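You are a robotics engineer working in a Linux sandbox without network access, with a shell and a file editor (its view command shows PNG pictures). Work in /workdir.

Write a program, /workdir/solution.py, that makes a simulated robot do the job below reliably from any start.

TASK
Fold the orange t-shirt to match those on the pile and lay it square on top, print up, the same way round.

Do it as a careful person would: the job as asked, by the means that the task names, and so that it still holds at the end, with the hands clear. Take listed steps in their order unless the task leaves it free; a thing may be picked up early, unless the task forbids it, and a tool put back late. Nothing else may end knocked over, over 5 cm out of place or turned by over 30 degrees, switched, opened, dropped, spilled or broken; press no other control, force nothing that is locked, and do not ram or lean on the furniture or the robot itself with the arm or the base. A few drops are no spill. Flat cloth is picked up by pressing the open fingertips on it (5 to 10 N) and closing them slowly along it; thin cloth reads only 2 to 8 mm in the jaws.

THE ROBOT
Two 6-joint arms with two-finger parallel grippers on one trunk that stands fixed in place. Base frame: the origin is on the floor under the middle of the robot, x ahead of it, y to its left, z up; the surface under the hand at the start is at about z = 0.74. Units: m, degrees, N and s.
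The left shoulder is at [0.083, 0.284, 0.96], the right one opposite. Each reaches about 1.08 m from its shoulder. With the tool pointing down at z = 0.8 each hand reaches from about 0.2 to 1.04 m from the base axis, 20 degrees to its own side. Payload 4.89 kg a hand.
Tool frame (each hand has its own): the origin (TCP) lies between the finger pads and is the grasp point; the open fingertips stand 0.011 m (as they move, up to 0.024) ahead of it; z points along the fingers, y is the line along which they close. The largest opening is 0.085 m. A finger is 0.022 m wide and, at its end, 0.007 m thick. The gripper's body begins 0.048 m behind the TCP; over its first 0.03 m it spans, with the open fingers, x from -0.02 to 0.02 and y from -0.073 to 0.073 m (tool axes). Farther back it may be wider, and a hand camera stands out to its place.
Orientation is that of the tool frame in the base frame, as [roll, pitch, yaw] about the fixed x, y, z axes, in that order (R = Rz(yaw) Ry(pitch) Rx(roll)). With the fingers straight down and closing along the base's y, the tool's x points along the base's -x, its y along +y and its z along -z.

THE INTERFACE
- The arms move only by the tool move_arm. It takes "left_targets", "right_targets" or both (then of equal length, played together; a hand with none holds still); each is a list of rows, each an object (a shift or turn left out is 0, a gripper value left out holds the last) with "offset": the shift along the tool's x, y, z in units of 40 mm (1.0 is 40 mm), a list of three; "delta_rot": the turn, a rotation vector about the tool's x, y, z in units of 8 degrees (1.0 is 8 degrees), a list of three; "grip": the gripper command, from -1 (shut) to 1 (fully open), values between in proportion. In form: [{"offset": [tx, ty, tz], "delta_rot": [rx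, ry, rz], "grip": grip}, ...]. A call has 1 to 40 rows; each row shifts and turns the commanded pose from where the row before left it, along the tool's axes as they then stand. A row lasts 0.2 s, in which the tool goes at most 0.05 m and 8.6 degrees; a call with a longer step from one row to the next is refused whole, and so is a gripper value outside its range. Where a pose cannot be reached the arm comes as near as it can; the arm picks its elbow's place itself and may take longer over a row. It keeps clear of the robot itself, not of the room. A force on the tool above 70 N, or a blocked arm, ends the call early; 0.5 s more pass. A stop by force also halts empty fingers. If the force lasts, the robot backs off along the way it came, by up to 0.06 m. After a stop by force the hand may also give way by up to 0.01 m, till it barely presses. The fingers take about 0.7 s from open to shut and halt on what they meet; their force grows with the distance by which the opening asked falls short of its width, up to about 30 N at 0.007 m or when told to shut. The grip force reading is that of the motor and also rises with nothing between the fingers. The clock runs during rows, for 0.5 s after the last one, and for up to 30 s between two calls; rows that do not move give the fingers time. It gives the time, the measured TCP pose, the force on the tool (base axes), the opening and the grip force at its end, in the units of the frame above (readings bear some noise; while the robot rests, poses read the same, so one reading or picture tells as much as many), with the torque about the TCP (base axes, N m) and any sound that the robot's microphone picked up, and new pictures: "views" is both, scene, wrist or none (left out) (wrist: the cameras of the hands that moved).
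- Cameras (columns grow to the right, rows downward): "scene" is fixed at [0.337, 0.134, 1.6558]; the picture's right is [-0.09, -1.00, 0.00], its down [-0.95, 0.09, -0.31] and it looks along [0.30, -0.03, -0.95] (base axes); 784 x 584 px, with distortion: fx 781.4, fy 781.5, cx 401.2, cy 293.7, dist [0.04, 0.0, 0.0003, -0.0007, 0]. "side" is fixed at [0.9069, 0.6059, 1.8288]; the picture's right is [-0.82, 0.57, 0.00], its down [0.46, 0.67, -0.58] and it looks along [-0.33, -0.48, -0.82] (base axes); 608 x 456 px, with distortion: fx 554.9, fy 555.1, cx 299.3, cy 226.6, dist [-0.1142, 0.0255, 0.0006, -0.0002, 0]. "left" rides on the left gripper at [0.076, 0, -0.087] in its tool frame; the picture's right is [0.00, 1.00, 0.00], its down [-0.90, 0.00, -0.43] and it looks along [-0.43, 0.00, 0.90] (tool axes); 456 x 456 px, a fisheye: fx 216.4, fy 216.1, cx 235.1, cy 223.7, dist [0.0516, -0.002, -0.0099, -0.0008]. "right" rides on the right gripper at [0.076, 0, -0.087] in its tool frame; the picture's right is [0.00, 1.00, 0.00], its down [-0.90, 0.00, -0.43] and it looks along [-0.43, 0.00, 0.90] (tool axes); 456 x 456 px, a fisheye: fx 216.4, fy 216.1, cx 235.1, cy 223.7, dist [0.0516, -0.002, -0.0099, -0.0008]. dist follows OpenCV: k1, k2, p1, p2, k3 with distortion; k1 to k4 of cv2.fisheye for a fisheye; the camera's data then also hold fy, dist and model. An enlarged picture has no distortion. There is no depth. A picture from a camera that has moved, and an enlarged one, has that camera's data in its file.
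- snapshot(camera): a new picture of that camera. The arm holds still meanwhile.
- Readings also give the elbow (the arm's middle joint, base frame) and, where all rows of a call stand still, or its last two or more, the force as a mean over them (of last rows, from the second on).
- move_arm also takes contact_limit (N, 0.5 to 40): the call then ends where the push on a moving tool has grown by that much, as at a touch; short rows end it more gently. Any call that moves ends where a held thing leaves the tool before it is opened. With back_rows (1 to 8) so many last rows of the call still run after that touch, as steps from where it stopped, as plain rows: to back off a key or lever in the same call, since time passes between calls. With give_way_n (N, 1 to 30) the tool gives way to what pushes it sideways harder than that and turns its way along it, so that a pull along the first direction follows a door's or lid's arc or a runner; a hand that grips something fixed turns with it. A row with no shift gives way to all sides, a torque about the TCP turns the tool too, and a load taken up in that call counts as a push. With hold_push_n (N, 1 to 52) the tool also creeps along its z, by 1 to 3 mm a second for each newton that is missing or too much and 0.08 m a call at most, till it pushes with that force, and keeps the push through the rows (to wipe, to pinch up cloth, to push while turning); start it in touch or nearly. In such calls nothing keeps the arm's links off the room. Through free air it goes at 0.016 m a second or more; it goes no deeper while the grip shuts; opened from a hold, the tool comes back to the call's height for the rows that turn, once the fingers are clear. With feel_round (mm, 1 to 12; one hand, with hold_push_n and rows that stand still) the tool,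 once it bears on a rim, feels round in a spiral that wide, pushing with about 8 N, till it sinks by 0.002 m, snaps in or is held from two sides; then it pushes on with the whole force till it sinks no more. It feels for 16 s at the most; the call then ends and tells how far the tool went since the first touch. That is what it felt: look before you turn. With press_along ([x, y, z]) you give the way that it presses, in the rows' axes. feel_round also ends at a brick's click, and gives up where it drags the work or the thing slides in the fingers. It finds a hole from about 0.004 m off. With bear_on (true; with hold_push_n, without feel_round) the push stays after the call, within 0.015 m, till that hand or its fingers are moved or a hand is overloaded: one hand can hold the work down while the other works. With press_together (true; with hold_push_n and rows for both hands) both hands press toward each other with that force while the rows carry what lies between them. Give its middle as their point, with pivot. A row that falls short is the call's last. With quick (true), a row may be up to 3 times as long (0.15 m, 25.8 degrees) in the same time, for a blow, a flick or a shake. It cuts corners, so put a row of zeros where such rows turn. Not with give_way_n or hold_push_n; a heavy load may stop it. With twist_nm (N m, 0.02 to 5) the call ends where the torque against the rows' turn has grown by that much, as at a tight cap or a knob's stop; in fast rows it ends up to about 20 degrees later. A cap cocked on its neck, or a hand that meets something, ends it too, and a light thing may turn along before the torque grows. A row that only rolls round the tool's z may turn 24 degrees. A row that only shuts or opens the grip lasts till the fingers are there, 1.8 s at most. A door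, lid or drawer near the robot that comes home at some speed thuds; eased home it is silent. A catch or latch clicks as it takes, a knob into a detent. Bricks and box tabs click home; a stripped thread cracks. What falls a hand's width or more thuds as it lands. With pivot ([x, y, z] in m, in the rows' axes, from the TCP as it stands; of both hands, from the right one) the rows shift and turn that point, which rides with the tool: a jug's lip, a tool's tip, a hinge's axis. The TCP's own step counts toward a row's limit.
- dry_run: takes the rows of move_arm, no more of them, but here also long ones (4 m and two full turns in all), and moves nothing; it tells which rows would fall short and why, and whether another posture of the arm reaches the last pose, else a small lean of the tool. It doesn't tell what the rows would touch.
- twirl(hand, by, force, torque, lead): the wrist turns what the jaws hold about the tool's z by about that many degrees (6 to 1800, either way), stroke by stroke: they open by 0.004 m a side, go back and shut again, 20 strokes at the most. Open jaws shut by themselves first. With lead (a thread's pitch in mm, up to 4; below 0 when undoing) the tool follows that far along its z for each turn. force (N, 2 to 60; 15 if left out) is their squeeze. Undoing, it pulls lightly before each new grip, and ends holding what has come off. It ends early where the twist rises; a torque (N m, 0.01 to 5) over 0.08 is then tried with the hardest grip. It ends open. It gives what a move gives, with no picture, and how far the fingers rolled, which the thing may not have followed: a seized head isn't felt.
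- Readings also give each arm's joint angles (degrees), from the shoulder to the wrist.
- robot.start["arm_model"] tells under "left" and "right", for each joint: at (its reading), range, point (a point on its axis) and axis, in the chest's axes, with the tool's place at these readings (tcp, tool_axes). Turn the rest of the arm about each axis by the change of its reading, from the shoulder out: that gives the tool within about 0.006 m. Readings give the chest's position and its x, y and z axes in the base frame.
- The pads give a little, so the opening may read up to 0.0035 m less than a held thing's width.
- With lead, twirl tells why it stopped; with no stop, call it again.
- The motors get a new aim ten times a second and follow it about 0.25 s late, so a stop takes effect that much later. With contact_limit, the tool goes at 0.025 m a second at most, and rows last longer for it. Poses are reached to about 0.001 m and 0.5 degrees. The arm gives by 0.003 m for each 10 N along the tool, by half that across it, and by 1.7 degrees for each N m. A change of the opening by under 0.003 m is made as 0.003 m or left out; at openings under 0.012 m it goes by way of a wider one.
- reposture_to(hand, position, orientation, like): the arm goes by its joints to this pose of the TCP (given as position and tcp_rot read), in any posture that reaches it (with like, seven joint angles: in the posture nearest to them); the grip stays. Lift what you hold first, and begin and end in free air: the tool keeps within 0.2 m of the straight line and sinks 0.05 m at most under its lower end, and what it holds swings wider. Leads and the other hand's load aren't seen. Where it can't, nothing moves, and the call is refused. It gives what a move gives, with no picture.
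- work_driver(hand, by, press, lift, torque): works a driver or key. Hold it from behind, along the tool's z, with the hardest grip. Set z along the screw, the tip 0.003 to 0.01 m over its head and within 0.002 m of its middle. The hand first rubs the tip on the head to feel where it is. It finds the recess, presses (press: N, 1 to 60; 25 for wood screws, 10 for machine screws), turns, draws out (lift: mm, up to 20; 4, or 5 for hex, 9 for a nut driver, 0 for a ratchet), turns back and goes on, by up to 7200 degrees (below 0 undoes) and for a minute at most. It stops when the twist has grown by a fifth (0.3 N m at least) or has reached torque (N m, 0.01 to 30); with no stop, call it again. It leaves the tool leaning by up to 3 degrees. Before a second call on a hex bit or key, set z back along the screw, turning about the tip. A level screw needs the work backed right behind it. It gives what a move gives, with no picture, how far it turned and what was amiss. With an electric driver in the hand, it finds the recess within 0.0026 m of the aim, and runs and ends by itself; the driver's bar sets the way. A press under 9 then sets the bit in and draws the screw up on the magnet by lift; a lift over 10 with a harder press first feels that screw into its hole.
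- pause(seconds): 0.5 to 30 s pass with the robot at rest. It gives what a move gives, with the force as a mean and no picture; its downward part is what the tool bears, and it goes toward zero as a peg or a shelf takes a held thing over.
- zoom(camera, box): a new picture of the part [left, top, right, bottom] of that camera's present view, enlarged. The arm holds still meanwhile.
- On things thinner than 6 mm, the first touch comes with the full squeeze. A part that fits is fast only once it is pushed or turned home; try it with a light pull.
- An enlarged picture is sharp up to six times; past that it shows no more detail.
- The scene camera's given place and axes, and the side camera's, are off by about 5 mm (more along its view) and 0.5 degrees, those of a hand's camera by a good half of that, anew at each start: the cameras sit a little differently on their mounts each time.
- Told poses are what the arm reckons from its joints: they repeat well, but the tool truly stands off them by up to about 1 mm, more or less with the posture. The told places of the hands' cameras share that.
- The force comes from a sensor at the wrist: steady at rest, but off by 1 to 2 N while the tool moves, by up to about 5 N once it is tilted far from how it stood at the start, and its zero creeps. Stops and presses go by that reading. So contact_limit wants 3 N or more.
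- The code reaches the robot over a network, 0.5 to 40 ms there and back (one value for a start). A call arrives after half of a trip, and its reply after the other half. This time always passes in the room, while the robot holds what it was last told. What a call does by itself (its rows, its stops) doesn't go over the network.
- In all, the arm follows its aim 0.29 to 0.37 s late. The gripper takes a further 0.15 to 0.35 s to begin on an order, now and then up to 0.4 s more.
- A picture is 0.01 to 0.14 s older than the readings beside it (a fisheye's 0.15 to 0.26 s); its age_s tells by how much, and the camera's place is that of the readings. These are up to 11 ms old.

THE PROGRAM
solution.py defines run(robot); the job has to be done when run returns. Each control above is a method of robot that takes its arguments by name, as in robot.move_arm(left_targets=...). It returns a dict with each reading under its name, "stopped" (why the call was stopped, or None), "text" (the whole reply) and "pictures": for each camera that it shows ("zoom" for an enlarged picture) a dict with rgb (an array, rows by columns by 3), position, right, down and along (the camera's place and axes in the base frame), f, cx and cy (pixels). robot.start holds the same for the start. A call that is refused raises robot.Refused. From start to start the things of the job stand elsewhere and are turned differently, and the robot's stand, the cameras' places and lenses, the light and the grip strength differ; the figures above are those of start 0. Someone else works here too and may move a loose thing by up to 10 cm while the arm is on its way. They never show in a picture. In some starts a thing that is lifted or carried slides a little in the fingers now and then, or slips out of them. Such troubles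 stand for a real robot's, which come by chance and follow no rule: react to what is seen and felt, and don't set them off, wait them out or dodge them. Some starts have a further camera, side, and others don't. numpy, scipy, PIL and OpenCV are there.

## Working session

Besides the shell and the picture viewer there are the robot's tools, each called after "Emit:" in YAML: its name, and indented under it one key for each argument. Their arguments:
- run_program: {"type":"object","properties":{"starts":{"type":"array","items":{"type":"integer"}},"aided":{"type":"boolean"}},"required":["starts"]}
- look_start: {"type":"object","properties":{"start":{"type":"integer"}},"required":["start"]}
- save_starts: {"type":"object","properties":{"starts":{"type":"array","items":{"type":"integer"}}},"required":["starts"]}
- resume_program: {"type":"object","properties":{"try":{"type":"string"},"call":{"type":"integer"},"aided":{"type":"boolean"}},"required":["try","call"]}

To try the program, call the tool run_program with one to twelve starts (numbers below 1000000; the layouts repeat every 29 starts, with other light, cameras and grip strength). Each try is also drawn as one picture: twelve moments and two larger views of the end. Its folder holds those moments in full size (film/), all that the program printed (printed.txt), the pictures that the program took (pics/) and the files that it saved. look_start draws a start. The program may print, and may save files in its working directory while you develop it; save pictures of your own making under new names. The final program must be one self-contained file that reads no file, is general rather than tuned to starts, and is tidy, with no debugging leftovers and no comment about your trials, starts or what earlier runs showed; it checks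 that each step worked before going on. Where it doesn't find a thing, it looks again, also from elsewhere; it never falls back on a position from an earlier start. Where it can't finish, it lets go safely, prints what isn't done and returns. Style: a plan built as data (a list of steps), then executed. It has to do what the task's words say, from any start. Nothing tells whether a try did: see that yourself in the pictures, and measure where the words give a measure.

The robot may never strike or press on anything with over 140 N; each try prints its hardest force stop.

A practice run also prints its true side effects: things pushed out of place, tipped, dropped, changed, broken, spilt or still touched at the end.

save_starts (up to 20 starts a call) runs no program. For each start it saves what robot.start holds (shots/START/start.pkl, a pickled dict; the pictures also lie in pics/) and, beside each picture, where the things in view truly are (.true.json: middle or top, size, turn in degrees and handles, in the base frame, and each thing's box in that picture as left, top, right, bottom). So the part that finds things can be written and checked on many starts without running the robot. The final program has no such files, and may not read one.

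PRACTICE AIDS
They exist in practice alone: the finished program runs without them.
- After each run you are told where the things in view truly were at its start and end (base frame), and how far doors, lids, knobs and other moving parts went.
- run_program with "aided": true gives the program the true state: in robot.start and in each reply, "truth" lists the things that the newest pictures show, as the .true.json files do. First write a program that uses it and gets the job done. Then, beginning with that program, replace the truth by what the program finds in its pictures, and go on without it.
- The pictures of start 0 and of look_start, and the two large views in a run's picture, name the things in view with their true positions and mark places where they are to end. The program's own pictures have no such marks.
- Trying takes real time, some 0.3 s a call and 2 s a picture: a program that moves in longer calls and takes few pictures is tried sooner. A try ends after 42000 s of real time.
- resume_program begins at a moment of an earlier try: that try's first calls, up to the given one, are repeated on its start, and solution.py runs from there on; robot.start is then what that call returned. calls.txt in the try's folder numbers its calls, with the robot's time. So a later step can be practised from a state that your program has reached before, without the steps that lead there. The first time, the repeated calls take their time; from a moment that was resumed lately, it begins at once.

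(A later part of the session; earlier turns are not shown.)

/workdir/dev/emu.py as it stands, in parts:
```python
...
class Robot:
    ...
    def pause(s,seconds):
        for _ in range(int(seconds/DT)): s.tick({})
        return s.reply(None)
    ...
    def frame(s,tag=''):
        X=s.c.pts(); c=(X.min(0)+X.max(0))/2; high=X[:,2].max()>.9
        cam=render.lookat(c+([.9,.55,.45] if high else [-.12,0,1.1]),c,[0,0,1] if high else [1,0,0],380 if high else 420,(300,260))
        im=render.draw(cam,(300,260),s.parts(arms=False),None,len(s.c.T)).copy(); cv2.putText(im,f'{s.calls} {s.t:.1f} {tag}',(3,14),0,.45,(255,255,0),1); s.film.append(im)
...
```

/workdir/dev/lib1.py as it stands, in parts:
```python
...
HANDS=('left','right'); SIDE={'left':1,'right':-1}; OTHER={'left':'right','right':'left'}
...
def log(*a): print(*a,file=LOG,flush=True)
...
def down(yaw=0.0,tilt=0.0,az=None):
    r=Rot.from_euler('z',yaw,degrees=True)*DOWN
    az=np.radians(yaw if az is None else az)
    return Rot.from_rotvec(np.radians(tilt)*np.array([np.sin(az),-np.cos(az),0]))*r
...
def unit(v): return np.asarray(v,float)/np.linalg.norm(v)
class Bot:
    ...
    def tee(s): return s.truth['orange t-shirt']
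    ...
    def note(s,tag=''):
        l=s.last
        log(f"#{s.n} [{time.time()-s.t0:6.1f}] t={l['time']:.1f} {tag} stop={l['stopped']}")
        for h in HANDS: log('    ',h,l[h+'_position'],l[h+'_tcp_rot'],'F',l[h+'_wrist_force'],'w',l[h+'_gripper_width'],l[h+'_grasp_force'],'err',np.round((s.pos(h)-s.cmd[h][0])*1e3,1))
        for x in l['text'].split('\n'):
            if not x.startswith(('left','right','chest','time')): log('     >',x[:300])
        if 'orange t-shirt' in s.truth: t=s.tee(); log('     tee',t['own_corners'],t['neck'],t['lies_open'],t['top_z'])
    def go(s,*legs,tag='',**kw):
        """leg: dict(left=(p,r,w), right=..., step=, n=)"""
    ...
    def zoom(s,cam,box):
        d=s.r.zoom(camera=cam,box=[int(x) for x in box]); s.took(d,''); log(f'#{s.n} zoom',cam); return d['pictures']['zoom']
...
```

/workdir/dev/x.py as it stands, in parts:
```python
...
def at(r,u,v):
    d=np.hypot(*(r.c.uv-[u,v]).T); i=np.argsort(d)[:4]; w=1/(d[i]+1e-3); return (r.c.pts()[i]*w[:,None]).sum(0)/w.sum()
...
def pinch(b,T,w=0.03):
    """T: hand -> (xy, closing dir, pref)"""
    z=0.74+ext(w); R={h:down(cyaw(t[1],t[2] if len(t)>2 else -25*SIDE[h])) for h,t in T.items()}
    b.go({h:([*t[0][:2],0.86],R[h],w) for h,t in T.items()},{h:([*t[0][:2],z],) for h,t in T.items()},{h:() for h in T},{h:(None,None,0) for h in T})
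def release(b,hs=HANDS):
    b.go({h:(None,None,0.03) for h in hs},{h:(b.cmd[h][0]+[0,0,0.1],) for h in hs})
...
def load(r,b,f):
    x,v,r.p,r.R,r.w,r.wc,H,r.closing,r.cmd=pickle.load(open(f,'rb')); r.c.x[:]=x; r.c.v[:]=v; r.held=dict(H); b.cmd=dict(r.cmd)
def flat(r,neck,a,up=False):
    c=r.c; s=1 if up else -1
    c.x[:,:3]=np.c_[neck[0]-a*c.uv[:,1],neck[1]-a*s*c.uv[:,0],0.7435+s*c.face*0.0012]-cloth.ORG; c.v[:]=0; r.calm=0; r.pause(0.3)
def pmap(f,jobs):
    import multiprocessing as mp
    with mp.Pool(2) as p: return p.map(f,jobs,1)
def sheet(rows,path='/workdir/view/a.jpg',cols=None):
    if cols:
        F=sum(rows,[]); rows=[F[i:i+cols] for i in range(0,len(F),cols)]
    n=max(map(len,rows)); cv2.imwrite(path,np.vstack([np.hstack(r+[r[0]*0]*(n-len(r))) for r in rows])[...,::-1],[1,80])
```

View /workdir/view/a.jpg

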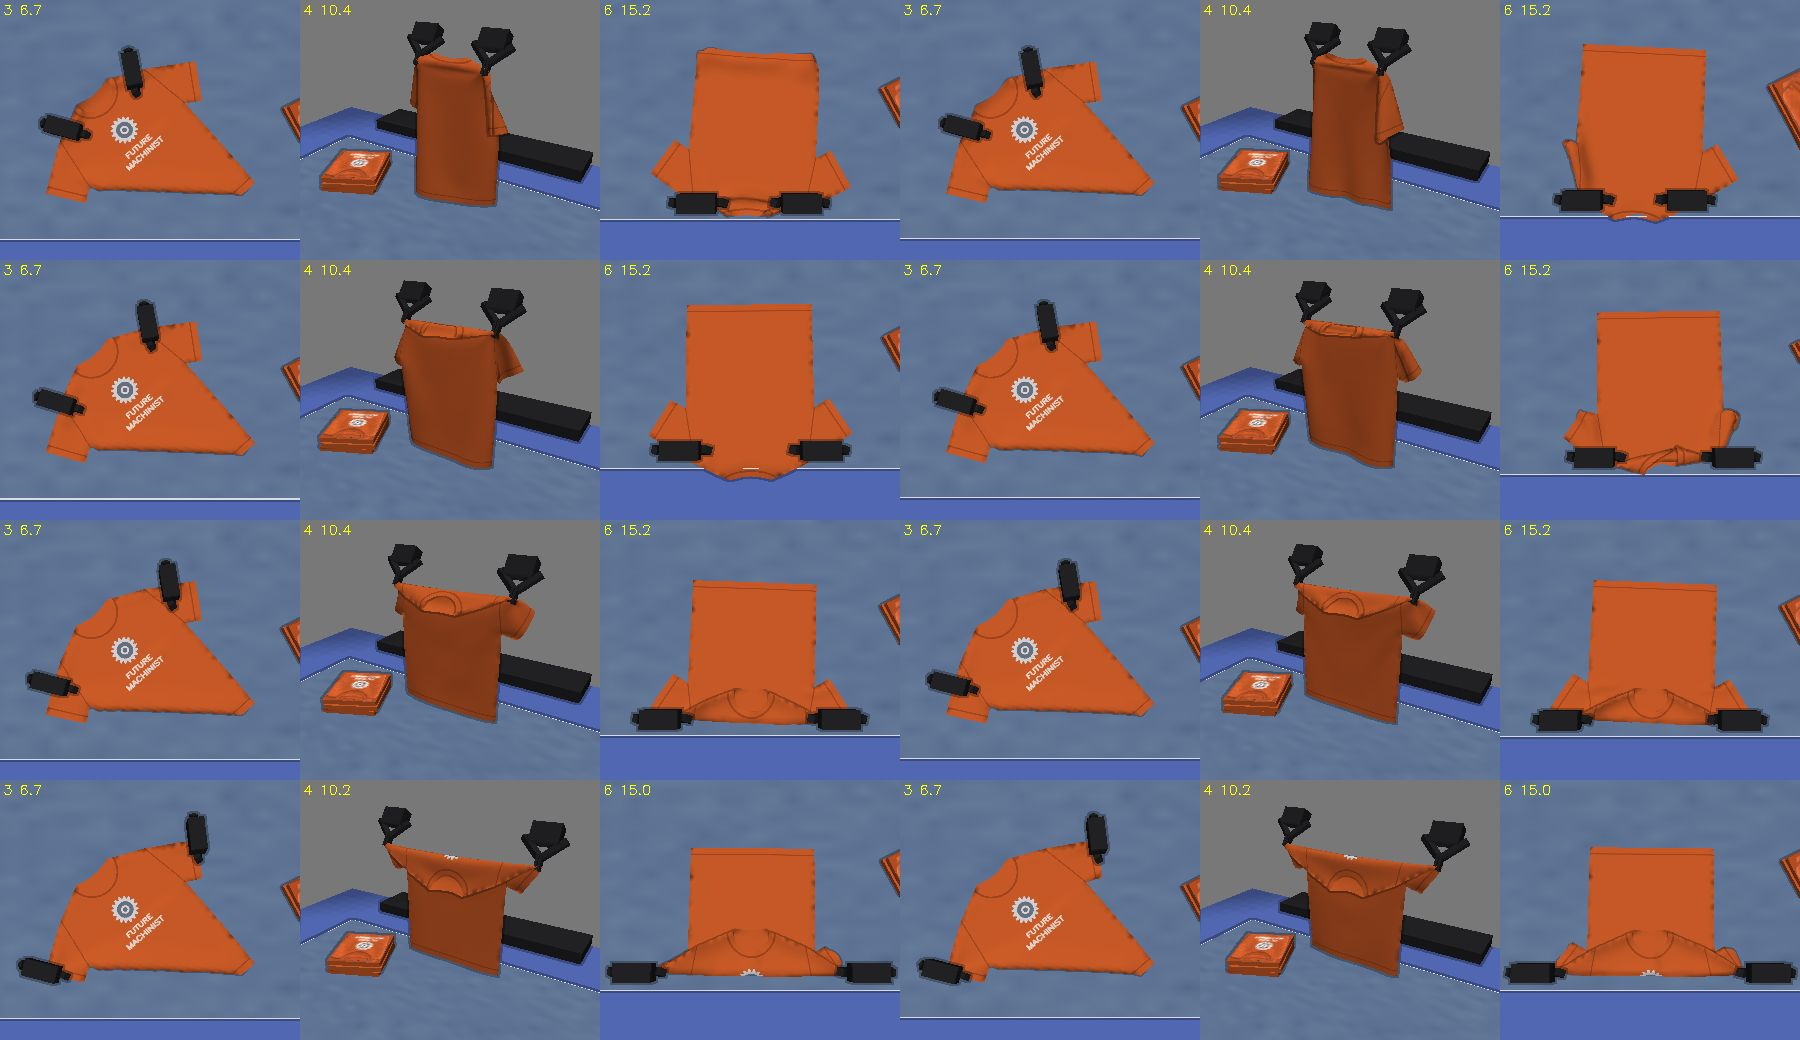

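```bash
cd /workdir; cat > dev/t4.py <<'E'
from x import *
P=[dict(B=1e-5,mu=0.3,mut=0.35),dict(B=6e-6,mu=0.45,mut=0.5,drag=2.5),dict(B=3e-6,mu=0.35,mut=0.5,drag=4)]
def resid(r):
    X=r.c.pts()[:,:2].astype(float); U=r.c.uv; best=None
    for s in (1,-1):
        A=U*[s,1]; z=(A[:,0]+1j*A[:,1]); w=X[:,0]+1j*X[:,1]; m=abs(U[:,0])<.15
        q=np.vdot(z[m]-z[m].mean(),w[m]-w[m].mean()); e=abs((z-z[m].mean())*q/abs(q)+w[m].mean()-w)
        if best is None or e.mean()<best.mean(): best=e
    return best
def job(a):
    u,k,bias=a
    r=emu.Robot(26,aided=True,params=P[k]); b=Bot(r); xc=0.64; yc=0.24; r.warn=lambda *a:0; load(r,b,'/tmp/e/diag2.pkl')
    b.go({'left':(b.cmd['left'][0]-[0,.01,.03],),'right':(b.cmd['right'][0]-[0,-.01,.03],)}); release(b)
    v=np.interp(u,[.053,.147,.267],[0,.045,.122])+.014
    T={}
    for h,s in (('left',-1),('right',1)): p=at(r,s*u,v); T[h]=(p,at(r,s*u,v+.05)-p,-90*SIDE[h])
    pinch(b,T); W=2*u
    both=lambda x,z,W=W,tilt=0:{h:([x,yc+SIDE[h]*W/2,z],down((-90+bias)*SIDE[h],tilt,0)) for h in HANDS}
    r.film=[]
    b.go({h:(b.cmd[h][0]+[0,0,.1],) for h in HANDS},both(xc+.05,1.30,W,0))
    b.go({**both(xc-0.05,1.30,W,0)},{**both(xc+0.2,1.24,W,0),'n':2},{**both(xc+0.2,1.12,W,0),'n':1},{**both(xc-0.05,0.90,W,20),'n':3},{**both(xc-0.22,0.772,W,30),'n':4},quick=True)
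    release(b); e=resid(r); r.frame(f'{u} {k} {bias} {e.mean()*1e3:.0f} {e.max()*1e3:.0f} z{r.c.x[:,2].max()*1e3:.0f}'); return r.film[:1]+r.film[-1:]
if __name__=='__main__': sheet(pmap(job,[(u,k,bias) for u,bias in ((.11,0),(.13,0),(.15,0),(.13,20)) for k in (0,1,2)]),cols=6)
E
time python3 dev/t4.py
```

```text
real	2m6.576s
user	4m6.183s
sys	0m0.752s
```

View /workdir/view/a.jpg

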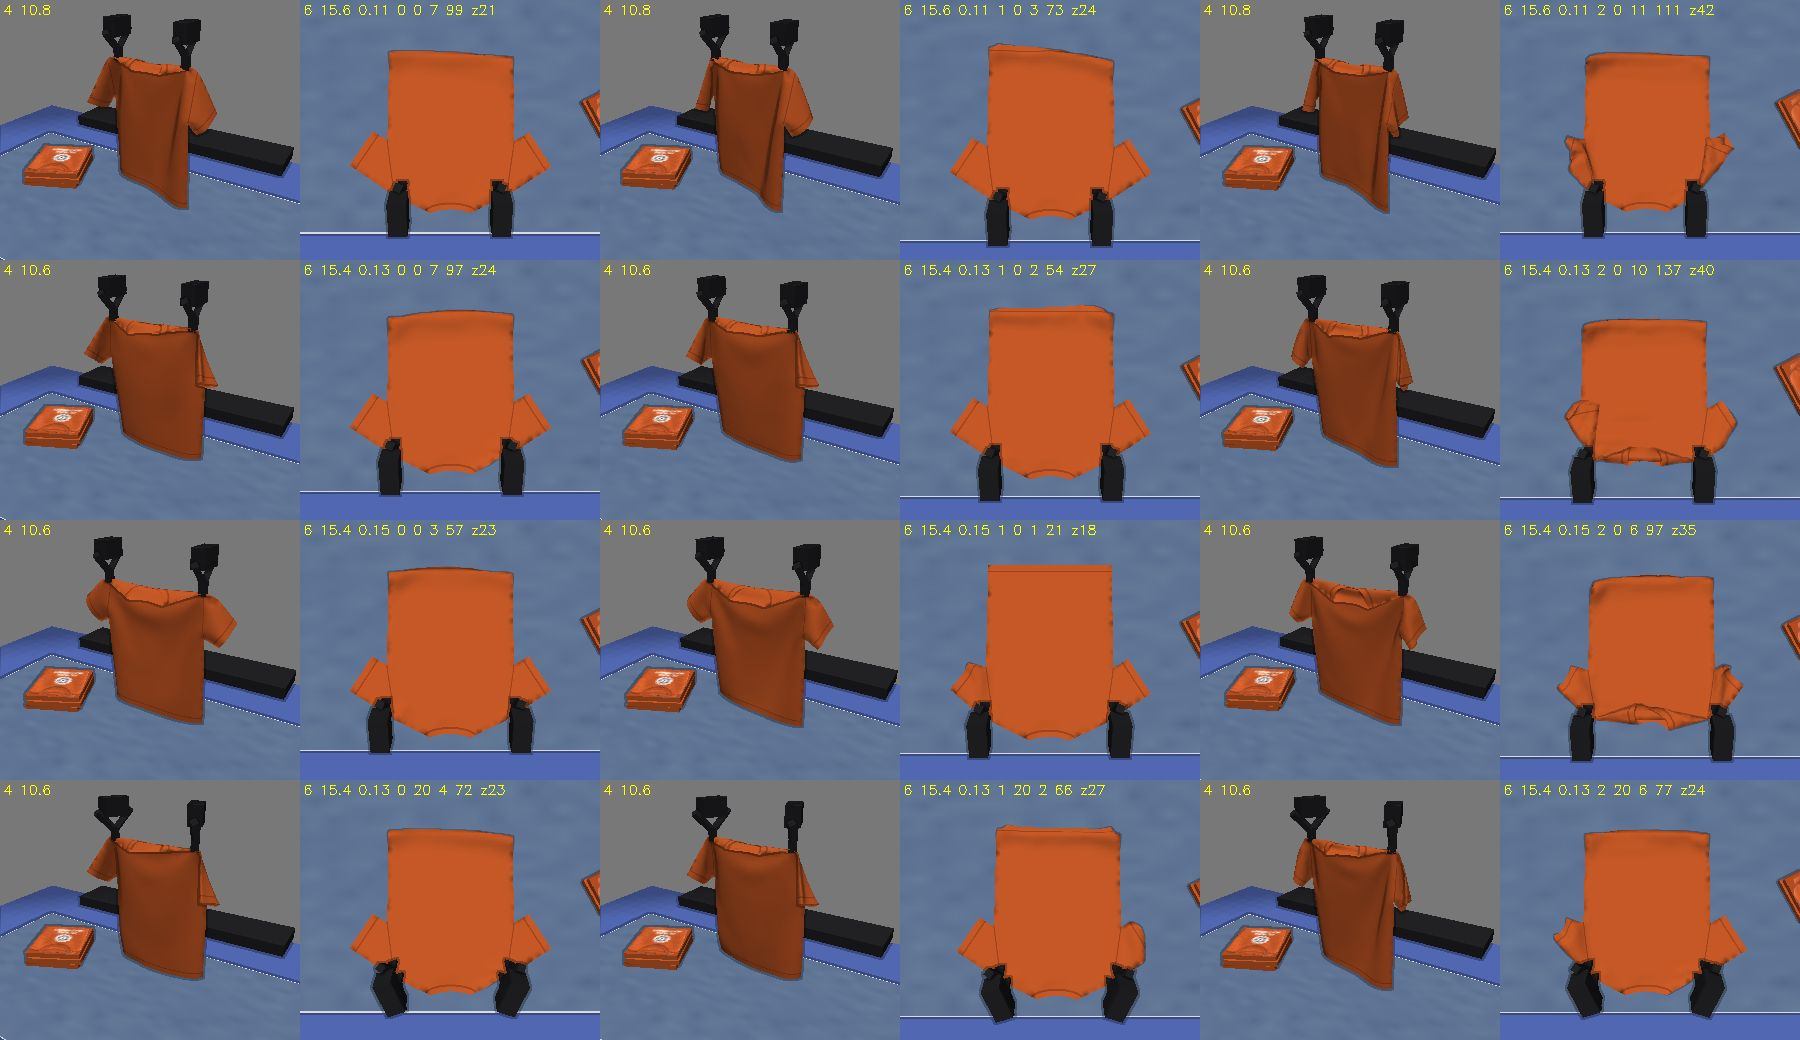

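```bash
cd /workdir; cat > dev/t5.py <<'E'
from x import *
P=[dict(B=1e-5,mu=0.3,mut=0.35),dict(B=6e-6,mu=0.45,mut=0.5,drag=2.5),dict(B=3e-6,mu=0.35,mut=0.5,drag=4)]
N=np.array([0.40,0.2]); Wp=lambda u,v:np.array([N[0]+v,N[1]+u]); HW=0.1075
def arc(b,T,loop=0.012,zend=0.775,k=0.85):
    """T: hand -> (start xy, end xy)"""
    legs=[]
    for f in np.linspace(0,1,9)[1:]:
        L={}
        for h,(p,q) in T.items():
            R=np.linalg.norm(q-p)/2; s=(1-np.cos(np.pi*f))/2
            L[h]=([*(p+(q-p)*s),0.7645+(zend-0.7645)*f+k*R*(np.sin(np.pi*f)*.45+.55*(1-abs(2*s-1)))],)
        legs.append(L)
    b.go(*legs)
def job(a):
    mode,k=a
    r=emu.Robot(26,aided=True,params=P[k]); b=Bot(r); r.warn=lambda *a:0; flat(r,N,-1); out=[]
    S=(0.228,0.158); H=(0.154,0.455); loop=0.008
    mv=lambda s,p:(Wp(s*p[0],p[1]),Wp(s*(2*HW-p[0]-loop),p[1]))
    for s in (1,-1):
        T={'right':mv(s,S),'left':mv(s,H)} if mode=='same' else {'left':mv(1,S if s>0 else H),'right':mv(-1,H if s>0 else S)}
        pinch(b,{h:(t[0],(0,1),0) for h,t in T.items()}); arc(b,T); release(b); r.frame(f'{mode} {k} z{r.c.x[:,2].max()*1e3:.0f}'); out.append(r.film[-1])
    T={h:(Wp(SIDE[h]*0.075,0.456),Wp(SIDE[h]*0.075,0.03)) for h in HANDS}
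    pinch(b,{h:(t[0],(1,0),-90*SIDE[h]) for h,t in T.items()}); arc(b,T,zend=0.785); release(b); X=r.c.pts(); r.frame(f'{np.ptp(X,axis=0)*1e3//1}'); out.append(r.film[-1])
    xf=X[:,0].max()-0.014
    pinch(b,{h:((xf,N[1]+SIDE[h]*0.075),(1,0),-90*SIDE[h]) for h in HANDS})
    p=r.pl[-1]; c=np.array(p['centre'][:2]); a=np.radians(p['yaw']+90); e=np.array([np.cos(a),np.sin(a)]); f=np.array([-e[1],e[0]])
    both=lambda s,z,t=0:{h:([*(c+e*s+f*SIDE[h]*0.075),z],down(np.degrees(a)-90*SIDE[h],t,np.degrees(a))) for h in HANDS}
    b.go({h:([xf-.2,N[1]+SIDE[h]*.075,1.03],) for h in HANDS},both(0.16,1.10),{'left':()}); out.append(r.film[-1])
    b.go(both(0.15,1.07),both(-0.05,0.88,15),both(-0.108,0.84,30)); release(b)
    X=r.c.pts()[:,:2]-c; r.frame(f'{np.r_[(X@e).min(),(X@e).max(),(X@f).min(),(X@f).max()]*1e3//1} z{r.c.x[:,2].max()*1e3-62:.0f}'); out.append(r.film[-1])
    return out
if __name__=='__main__': sheet(pmap(job,[(m,k) for m in ('same','diag') for k in (0,1,2)]))
E
time python3 dev/t5.py
```

```text
real	3m6.191s
user	5m59.731s
sys	0m0.509s
```

View /workdir/view/a.jpg

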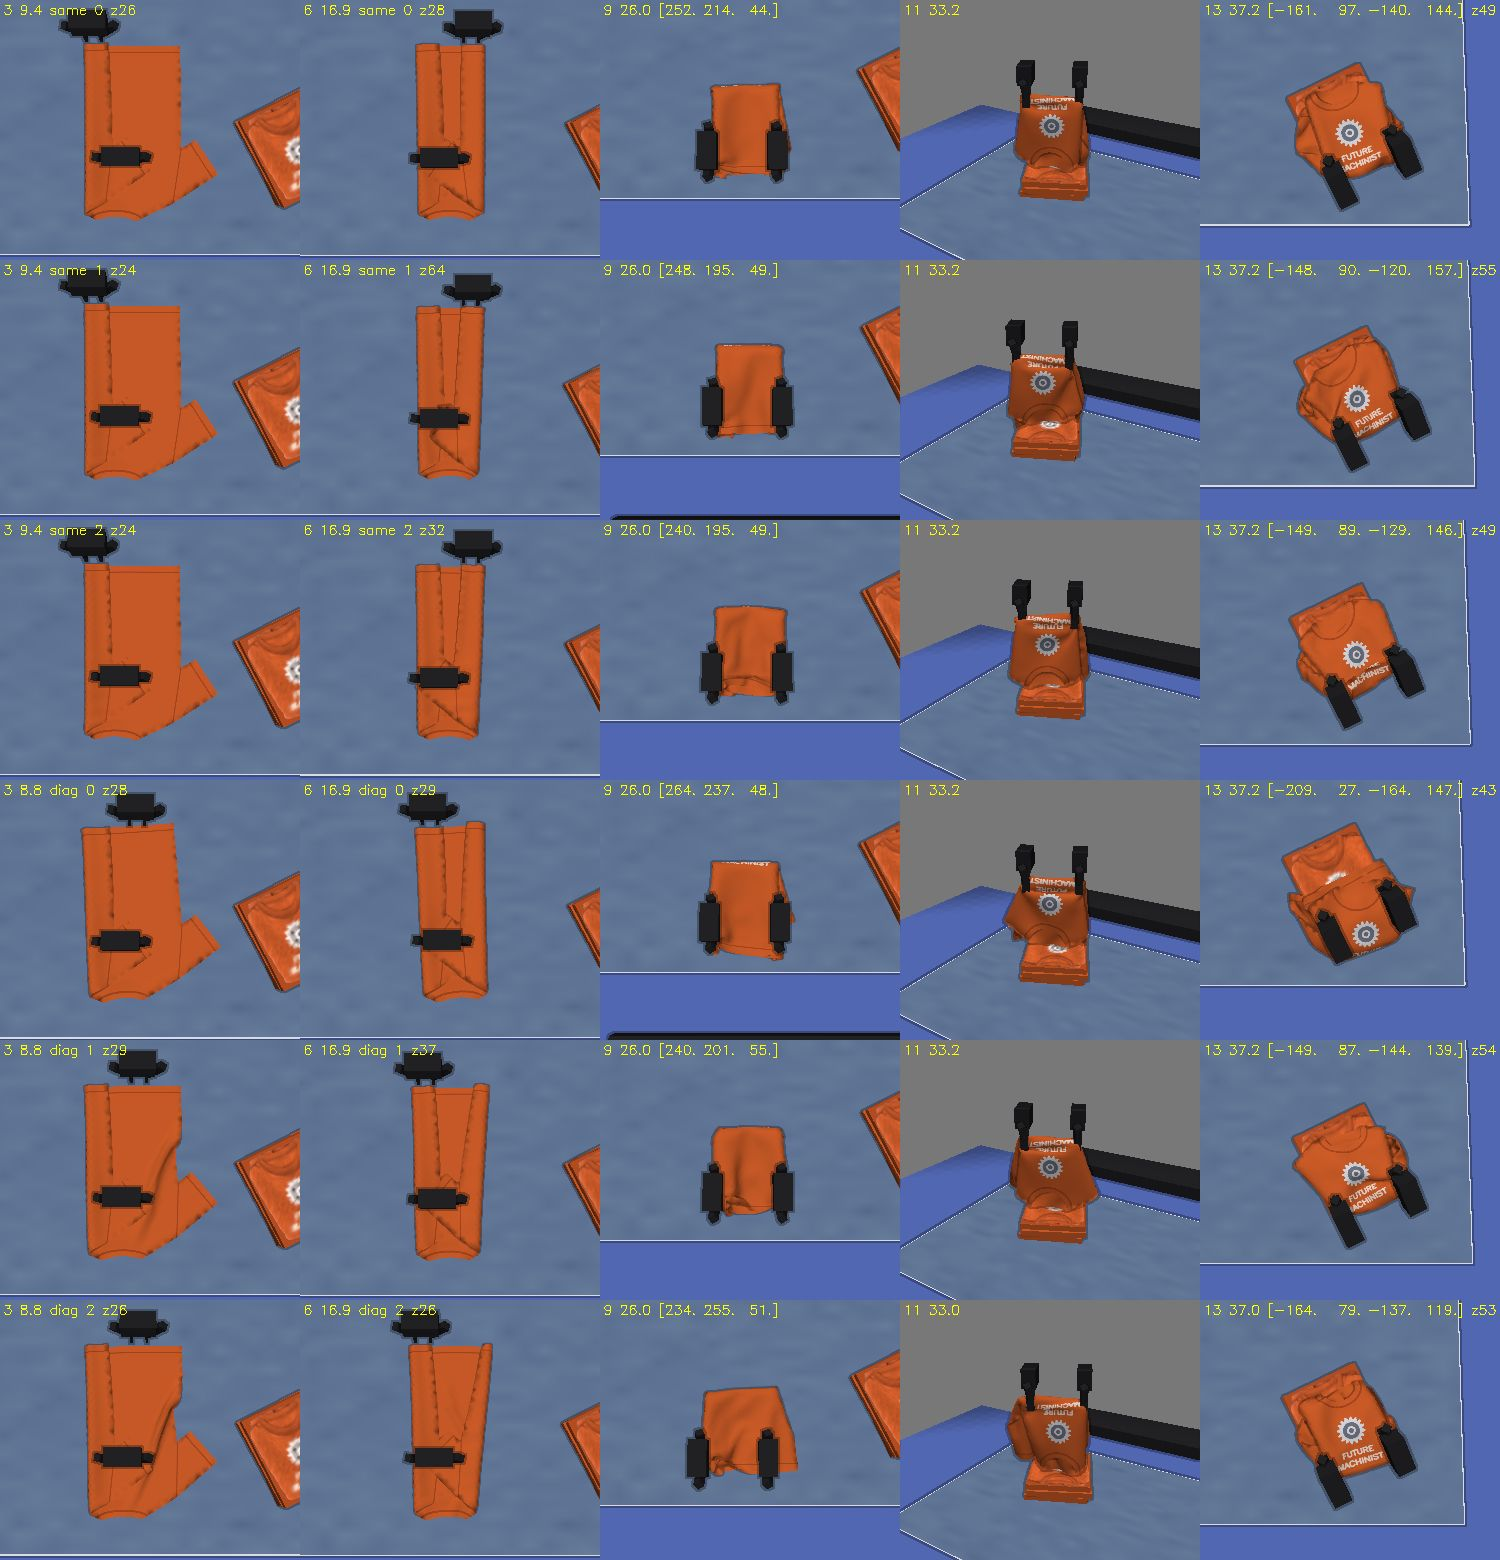

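```bash
cd /workdir; cat > dev/e4.py <<'E'
def reach(h,p,r):
    sg=SIDE[h]; z=r.apply([0,0,1]); w=np.array(p)-0.242*z-[0.06,sg*0.42,0.96]
    a=np.arctan2(w[1],w[0])+sg*np.arcsin(min(1,0.134/np.hypot(*w[:2])))
    e=np.array([np.cos(a),np.sin(a),0]); x=unit(np.cross(z,[-e[1],e[0],0])); q=w-0.0997*x
    return np.hypot(q@e,q[2])
def lean(h,p,yaw):
    az=np.degrees(np.arctan2(p[1]-SIDE[h]*0.42,p[0]-0.06))
    for t in range(0,51,2):
        if reach(h,p,down(yaw,t,az))<0.805: return down(yaw,t,az)
def run(robot):
    b=Bot(robot); tr=robot.start['truth']
    b.go({h:([0.55,SIDE[h]*0.35,1.30],down(0)) for h in HANDS},views='wrist',tag='survey')
    P=max([t for t in b.last['truth'] if t['name'].startswith('folded')],key=lambda t:t['centre'][2]); pc=np.array(P['centre']); c=np.array(b.tee()['centre'])
    N='left' if pc[1]>0 else 'right'; F=OTHER[N]
    def view(h,q,z):
        p=np.array([q[0]+0.05,q[1],z]); return {h:(p,lean(h,p,0))}
    b.go(view(N,pc,1.10),views='wrist',tag='pile'); b.zoom(N,[105,0,365,260])
    b.go(view(N,pc+[-0.1,-SIDE[N]*0.1,0],1.10),views='wrist',tag='pile2')
    b.go({N:([0.5,SIDE[N]*0.45,1.15],down(0)),**view(F,c,1.10)},views='wrist',tag='heap'); b.zoom(F,[105,0,365,260])
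    a=np.radians(P['yaw']+90); e=np.array([np.cos(a),np.sin(a),0]); e*=np.sign(e[0]); f=np.array([-e[1],e[0],0]); yaw=np.degrees(np.arctan2(e[1],e[0]))
    def both(s,z):
        while True:
            T={h:pc*[1,1,0]+e*s+f*SIDE[h]*0.078+[0,0,z] for h in HANDS}; R={h:lean(h,T[h],yaw-90*SIDE[h]) for h in HANDS}
            if all(r is not None for r in R.values()): break
            s-=0.01
        log('s',s,[round(np.degrees(np.arccos(-R[h].apply([0,0,1])[2]))) for h in HANDS]); return {h:(T[h],R[h],0.0) for h in HANDS}
    b.go({h:([0.55,SIDE[h]*0.2,1.05],down(-90*SIDE[h]),0.0) for h in HANDS},both(-0.13,1.05),tag='near')
    b.go(both(0.0,0.95),both(0.11,0.87),views='both',tag='far')
    b.go(both(0.11,1.05),tag='up')
    d=robot.dry_run(left_targets=[{'offset':[0,0,1]}]*3+[{'offset':[5,0,0]},{'offset':[-10,0,0]}],right_targets=[{'offset':[0,0,1]}]*5); log({k:v for k,v in d.items() if k not in ('pictures','truth')})
    b.go({F:([0.5,SIDE[F]*0.35,1.1],down(0))},{N:([*(pc+e*0.08)[:2],0.86],down(0),0.03)})
    b.go({N:([*(pc+e*0.08)[:2],0.80],)},contact_limit=4,tag='touch'); b.last=robot.pause(seconds=0.5); b.note('rest')
    b.go({N:(b.cmd[N][0]+[0,0,0.1],)})
E
cat dev/lib1.py dev/e4.py > solution.py; python3 - <<'E'
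import sys; sys.path.insert(0,'/workdir/dev')
from x import *
exec(open('/workdir/dev/e4.py').read())
emu.Robot.dry_run=lambda s,**k:{}
for n in (2,7,22,27,11,16):
    r=emu.Robot(n,aided=True,heap=8); print(n); run(r)
E
grep "^s " /tmp/e/log.txt | tail -24 | paste - - - -
```

```text
2<string>:26: RuntimeWarning: invalid value encountered in arccos
Traceback (most recent call last):
  File "<stdin>", line 6, in <module>
  File "<string>", line 27, in run
  File "<string>", line 26, in both
ValueError: cannot convert float NaN to integer
```

```bash
cd /workdir; ls; ls dev runs | head -120; wc -l dev/*.py
```

```text
dev
pics
runs
shots
solution.py
start0
view
dev:
cloth.py
e1.py
e2.py
e3.py
e4.py
emu.py
fake0.py
geo.py
heaps
jit.py
kin.py
lay.py
lib0.py
lib1.py
mont.py
render.py
sheet.py
t1.py
t2.py
t3.py
t4.py
t5.py
x.py

runs:
003_start0
004_start0
004_start1
004_start13
004_start14
004_start2
004_start21
004_start24
004_start27
004_start28
004_start4
004_start6
004_start7
005_start0
005_start1
005_start12
005_start13
005_start17
005_start20
005_start21
005_start22
005_start24
005_start26
005_start27
005_start4
  295 dev/cloth.py
   14 dev/e1.py
   46 dev/e2.py
   76 dev/e3.py
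   33 dev/e4.py
  182 dev/emu.py
   42 dev/fake0.py
   24 dev/geo.py
  221 dev/jit.py
   24 dev/kin.py
   17 dev/lay.py
   47 dev/lib0.py
   71 dev/lib1.py
   20 dev/mont.py
  108 dev/render.py
   14 dev/sheet.py
   12 dev/t1.py
    7 dev/t2.py
   18 dev/t3.py
   23 dev/t4.py
   32 dev/t5.py
   32 dev/x.py
 1358 total
```

```bash
cd /workdir; cat dev/lib1.py; cat dev/e4.py
```

```text
import numpy as np, cv2, pickle, time, json
from scipy.spatial.transform import Rotation as Rot
HANDS=('left','right'); SIDE={'left':1,'right':-1}; OTHER={'left':'right','right':'left'}
LOG=open('log.txt','w')
def log(*a): print(*a,file=LOG,flush=True)
DOWN=Rot.from_matrix(np.diag([-1.,1,-1]))
def down(yaw=0.0,tilt=0.0,az=None):
    r=Rot.from_euler('z',yaw,degrees=True)*DOWN
    az=np.radians(yaw if az is None else az)
    return Rot.from_rotvec(np.radians(tilt)*np.array([np.sin(az),-np.cos(az),0]))*r
def ext(w): return np.interp(w,[0,.02,.04,.06,.085],[.0242,.0243,.0228,.019,.011])
def gcmd(w): return float(np.clip(w/0.0425-1,-1,1))
def unit(v): return np.asarray(v,float)/np.linalg.norm(v)
class Bot:
    def __init__(s,robot):
        s.r=robot; s.last=robot.start; s.n=0; s.t0=time.time(); s.k=0
        s.cmd={h:(s.pos(h),s.rot(h)) for h in HANDS}; s.hist=[]
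        s.truth={t['name']:t for t in (robot.start.get('truth') or [])[::-1]}
    def pos(s,h): return np.array(s.last[h+'_position'],float)
    def rot(s,h): return Rot.from_euler('xyz',s.last[h+'_tcp_rot'],degrees=True)
    def tee(s): return s.truth['orange t-shirt']
    def corners(s): return np.array(s.tee()['own_corners'])
    def took(s,d,tag):
        s.n+=1
        for t in (d.get('truth') or [])[::-1]: s.truth[t['name']]=t
    def note(s,tag=''):
        l=s.last
        log(f"#{s.n} [{time.time()-s.t0:6.1f}] t={l['time']:.1f} {tag} stop={l['stopped']}")
        for h in HANDS: log('    ',h,l[h+'_position'],l[h+'_tcp_rot'],'F',l[h+'_wrist_force'],'w',l[h+'_gripper_width'],l[h+'_grasp_force'],'err',np.round((s.pos(h)-s.cmd[h][0])*1e3,1))
        for x in l['text'].split('\n'):
            if not x.startswith(('left','right','chest','time')): log('     >',x[:300])
        if 'orange t-shirt' in s.truth: t=s.tee(); log('     tee',t['own_corners'],t['neck'],t['lies_open'],t['top_z'])
    def go(s,*legs,tag='',**kw):
        """leg: dict(left=(p,r,w), right=..., step=, n=)"""
        hs=[h for h in HANDS if any(h in l for l in legs)]
        rows={h:[] for h in hs}; cur={h:s.cmd[h] for h in hs}
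        for l in legs:
            T={}; n=l.get('n',1)
            for h in hs:
                t=list(l.get(h,()))+[None]*3
                p=cur[h][0] if t[0] is None else np.array(t[0],float); r=cur[h][1] if t[1] is None else t[1]
                rv=(cur[h][1].inv()*r).as_rotvec(); T[h]=(p,r,rv,t[2])
                if 'n' not in l: n=max(n,int(np.ceil(np.linalg.norm(p-cur[h][0])/l.get('step',0.048)-1e-6)),int(np.ceil(np.degrees(np.linalg.norm(rv))/l.get('turn',8.4))))
            for h in hs:
                p,r,rv,w=T[h]; p0,r0=cur[h]
                for i in range(n):
                    ri=r0*Rot.from_rotvec(rv*i/n)
                    row={'offset':(ri.inv().apply((p-p0)/n)/0.04).tolist(),'delta_rot':(np.degrees(rv/n)/8).tolist()}
                    if w is not None: row['grip']=gcmd(w)
                    rows[h].append(row)
                cur[h]=(p,r)
        N=len(rows[hs[0]])
        for i in range(0,N,40):
            k=dict(kw)
            if i+40<N: k.pop('views',None)
            a={h+'_targets':rows[h][i:i+40] for h in hs}
            s.last=s.r.move_arm(**a,**k); s.took(s.last,tag)
            s.hist.append((a,k,{x:y for x,y in s.last.items() if x!='pictures'}))
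            if s.last['stopped']: break
        s.cmd.update(cur); s.note(tag)
        for h in hs:
            if s.last['stopped'] or np.linalg.norm(s.pos(h)-s.cmd[h][0])>0.012: s.cmd[h]=(s.pos(h),s.rot(h))
        pickle.dump(s.hist,open('hist.pkl','wb'))
        return s.last
    def snap(s,cam):
        if cam=='side' and 'side' not in s.r.start['pictures']: return
        d=s.r.snapshot(camera=cam); s.took(d,''); log(f'#{s.n} snap',cam); return d['pictures'][cam]
    def zoom(s,cam,box):
        d=s.r.zoom(camera=cam,box=[int(x) for x in box]); s.took(d,''); log(f'#{s.n} zoom',cam); return d['pictures']['zoom']
    def yaw(s,h):
        y=s.cmd[h][1].apply([0,1,0]); return np.degrees(np.arctan2(-y[0],y[1]))
def reach(h,p,r):
    sg=SIDE[h]; z=r.apply([0,0,1]); w=np.array(p)-0.242*z-[0.06,sg*0.42,0.96]
    a=np.arctan2(w[1],w[0])+sg*np.arcsin(min(1,0.134/np.hypot(*w[:2])))
    e=np.array([np.cos(a),np.sin(a),0]); x=unit(np.cross(z,[-e[1],e[0],0])); q=w-0.0997*x
    return np.hypot(q@e,q[2])
def lean(h,p,yaw):
    az=np.degrees(np.arctan2(p[1]-SIDE[h]*0.42,p[0]-0.06))
    for t in range(0,51,2):
        if reach(h,p,down(yaw,t,az))<0.805: return down(yaw,t,az)
def run(robot):
    b=Bot(robot); tr=robot.start['truth']
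    b.go({h:([0.55,SIDE[h]*0.35,1.30],down(0)) for h in HANDS},views='wrist',tag='survey')
    P=max([t for t in b.last['truth'] if t['name'].startswith('folded')],key=lambda t:t['centre'][2]); pc=np.array(P['centre']); c=np.array(b.tee()['centre'])
    N='left' if pc[1]>0 else 'right'; F=OTHER[N]
    def view(h,q,z):
        p=np.array([q[0]+0.05,q[1],z]); return {h:(p,lean(h,p,0))}
    b.go(view(N,pc,1.10),views='wrist',tag='pile'); b.zoom(N,[105,0,365,260])
    b.go(view(N,pc+[-0.1,-SIDE[N]*0.1,0],1.10),views='wrist',tag='pile2')
    b.go({N:([0.5,SIDE[N]*0.45,1.15],down(0)),**view(F,c,1.10)},views='wrist',tag='heap'); b.zoom(F,[105,0,365,260])
    a=np.radians(P['yaw']+90); e=np.array([np.cos(a),np.sin(a),0]); e*=np.sign(e[0]); f=np.array([-e[1],e[0],0]); yaw=np.degrees(np.arctan2(e[1],e[0]))
    def both(s,z):
        while True:
            T={h:pc*[1,1,0]+e*s+f*SIDE[h]*0.078+[0,0,z] for h in HANDS}; R={h:lean(h,T[h],yaw-90*SIDE[h]) for h in HANDS}
            if all(r is not None for r in R.values()): break
            s-=0.01
        log('s',s,[round(np.degrees(np.arccos(-R[h].apply([0,0,1])[2]))) for h in HANDS]); return {h:(T[h],R[h],0.0) for h in HANDS}
    b.go({h:([0.55,SIDE[h]*0.2,1.05],down(-90*SIDE[h]),0.0) for h in HANDS},both(-0.13,1.05),tag='near')
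    b.go(both(0.0,0.95),both(0.11,0.87),views='both',tag='far')
    b.go(both(0.11,1.05),tag='up')
    d=robot.dry_run(left_targets=[{'offset':[0,0,1]}]*3+[{'offset':[5,0,0]},{'offset':[-10,0,0]}],right_targets=[{'offset':[0,0,1]}]*5); log({k:v for k,v in d.items() if k not in ('pictures','truth')})
    b.go({F:([0.5,SIDE[F]*0.35,1.1],down(0))},{N:([*(pc+e*0.08)[:2],0.86],down(0),0.03)})
    b.go({N:([*(pc+e*0.08)[:2],0.80],)},contact_limit=4,tag='touch'); b.last=robot.pause(seconds=0.5); b.note('rest')
    b.go({N:(b.cmd[N][0]+[0,0,0.1],)})
```

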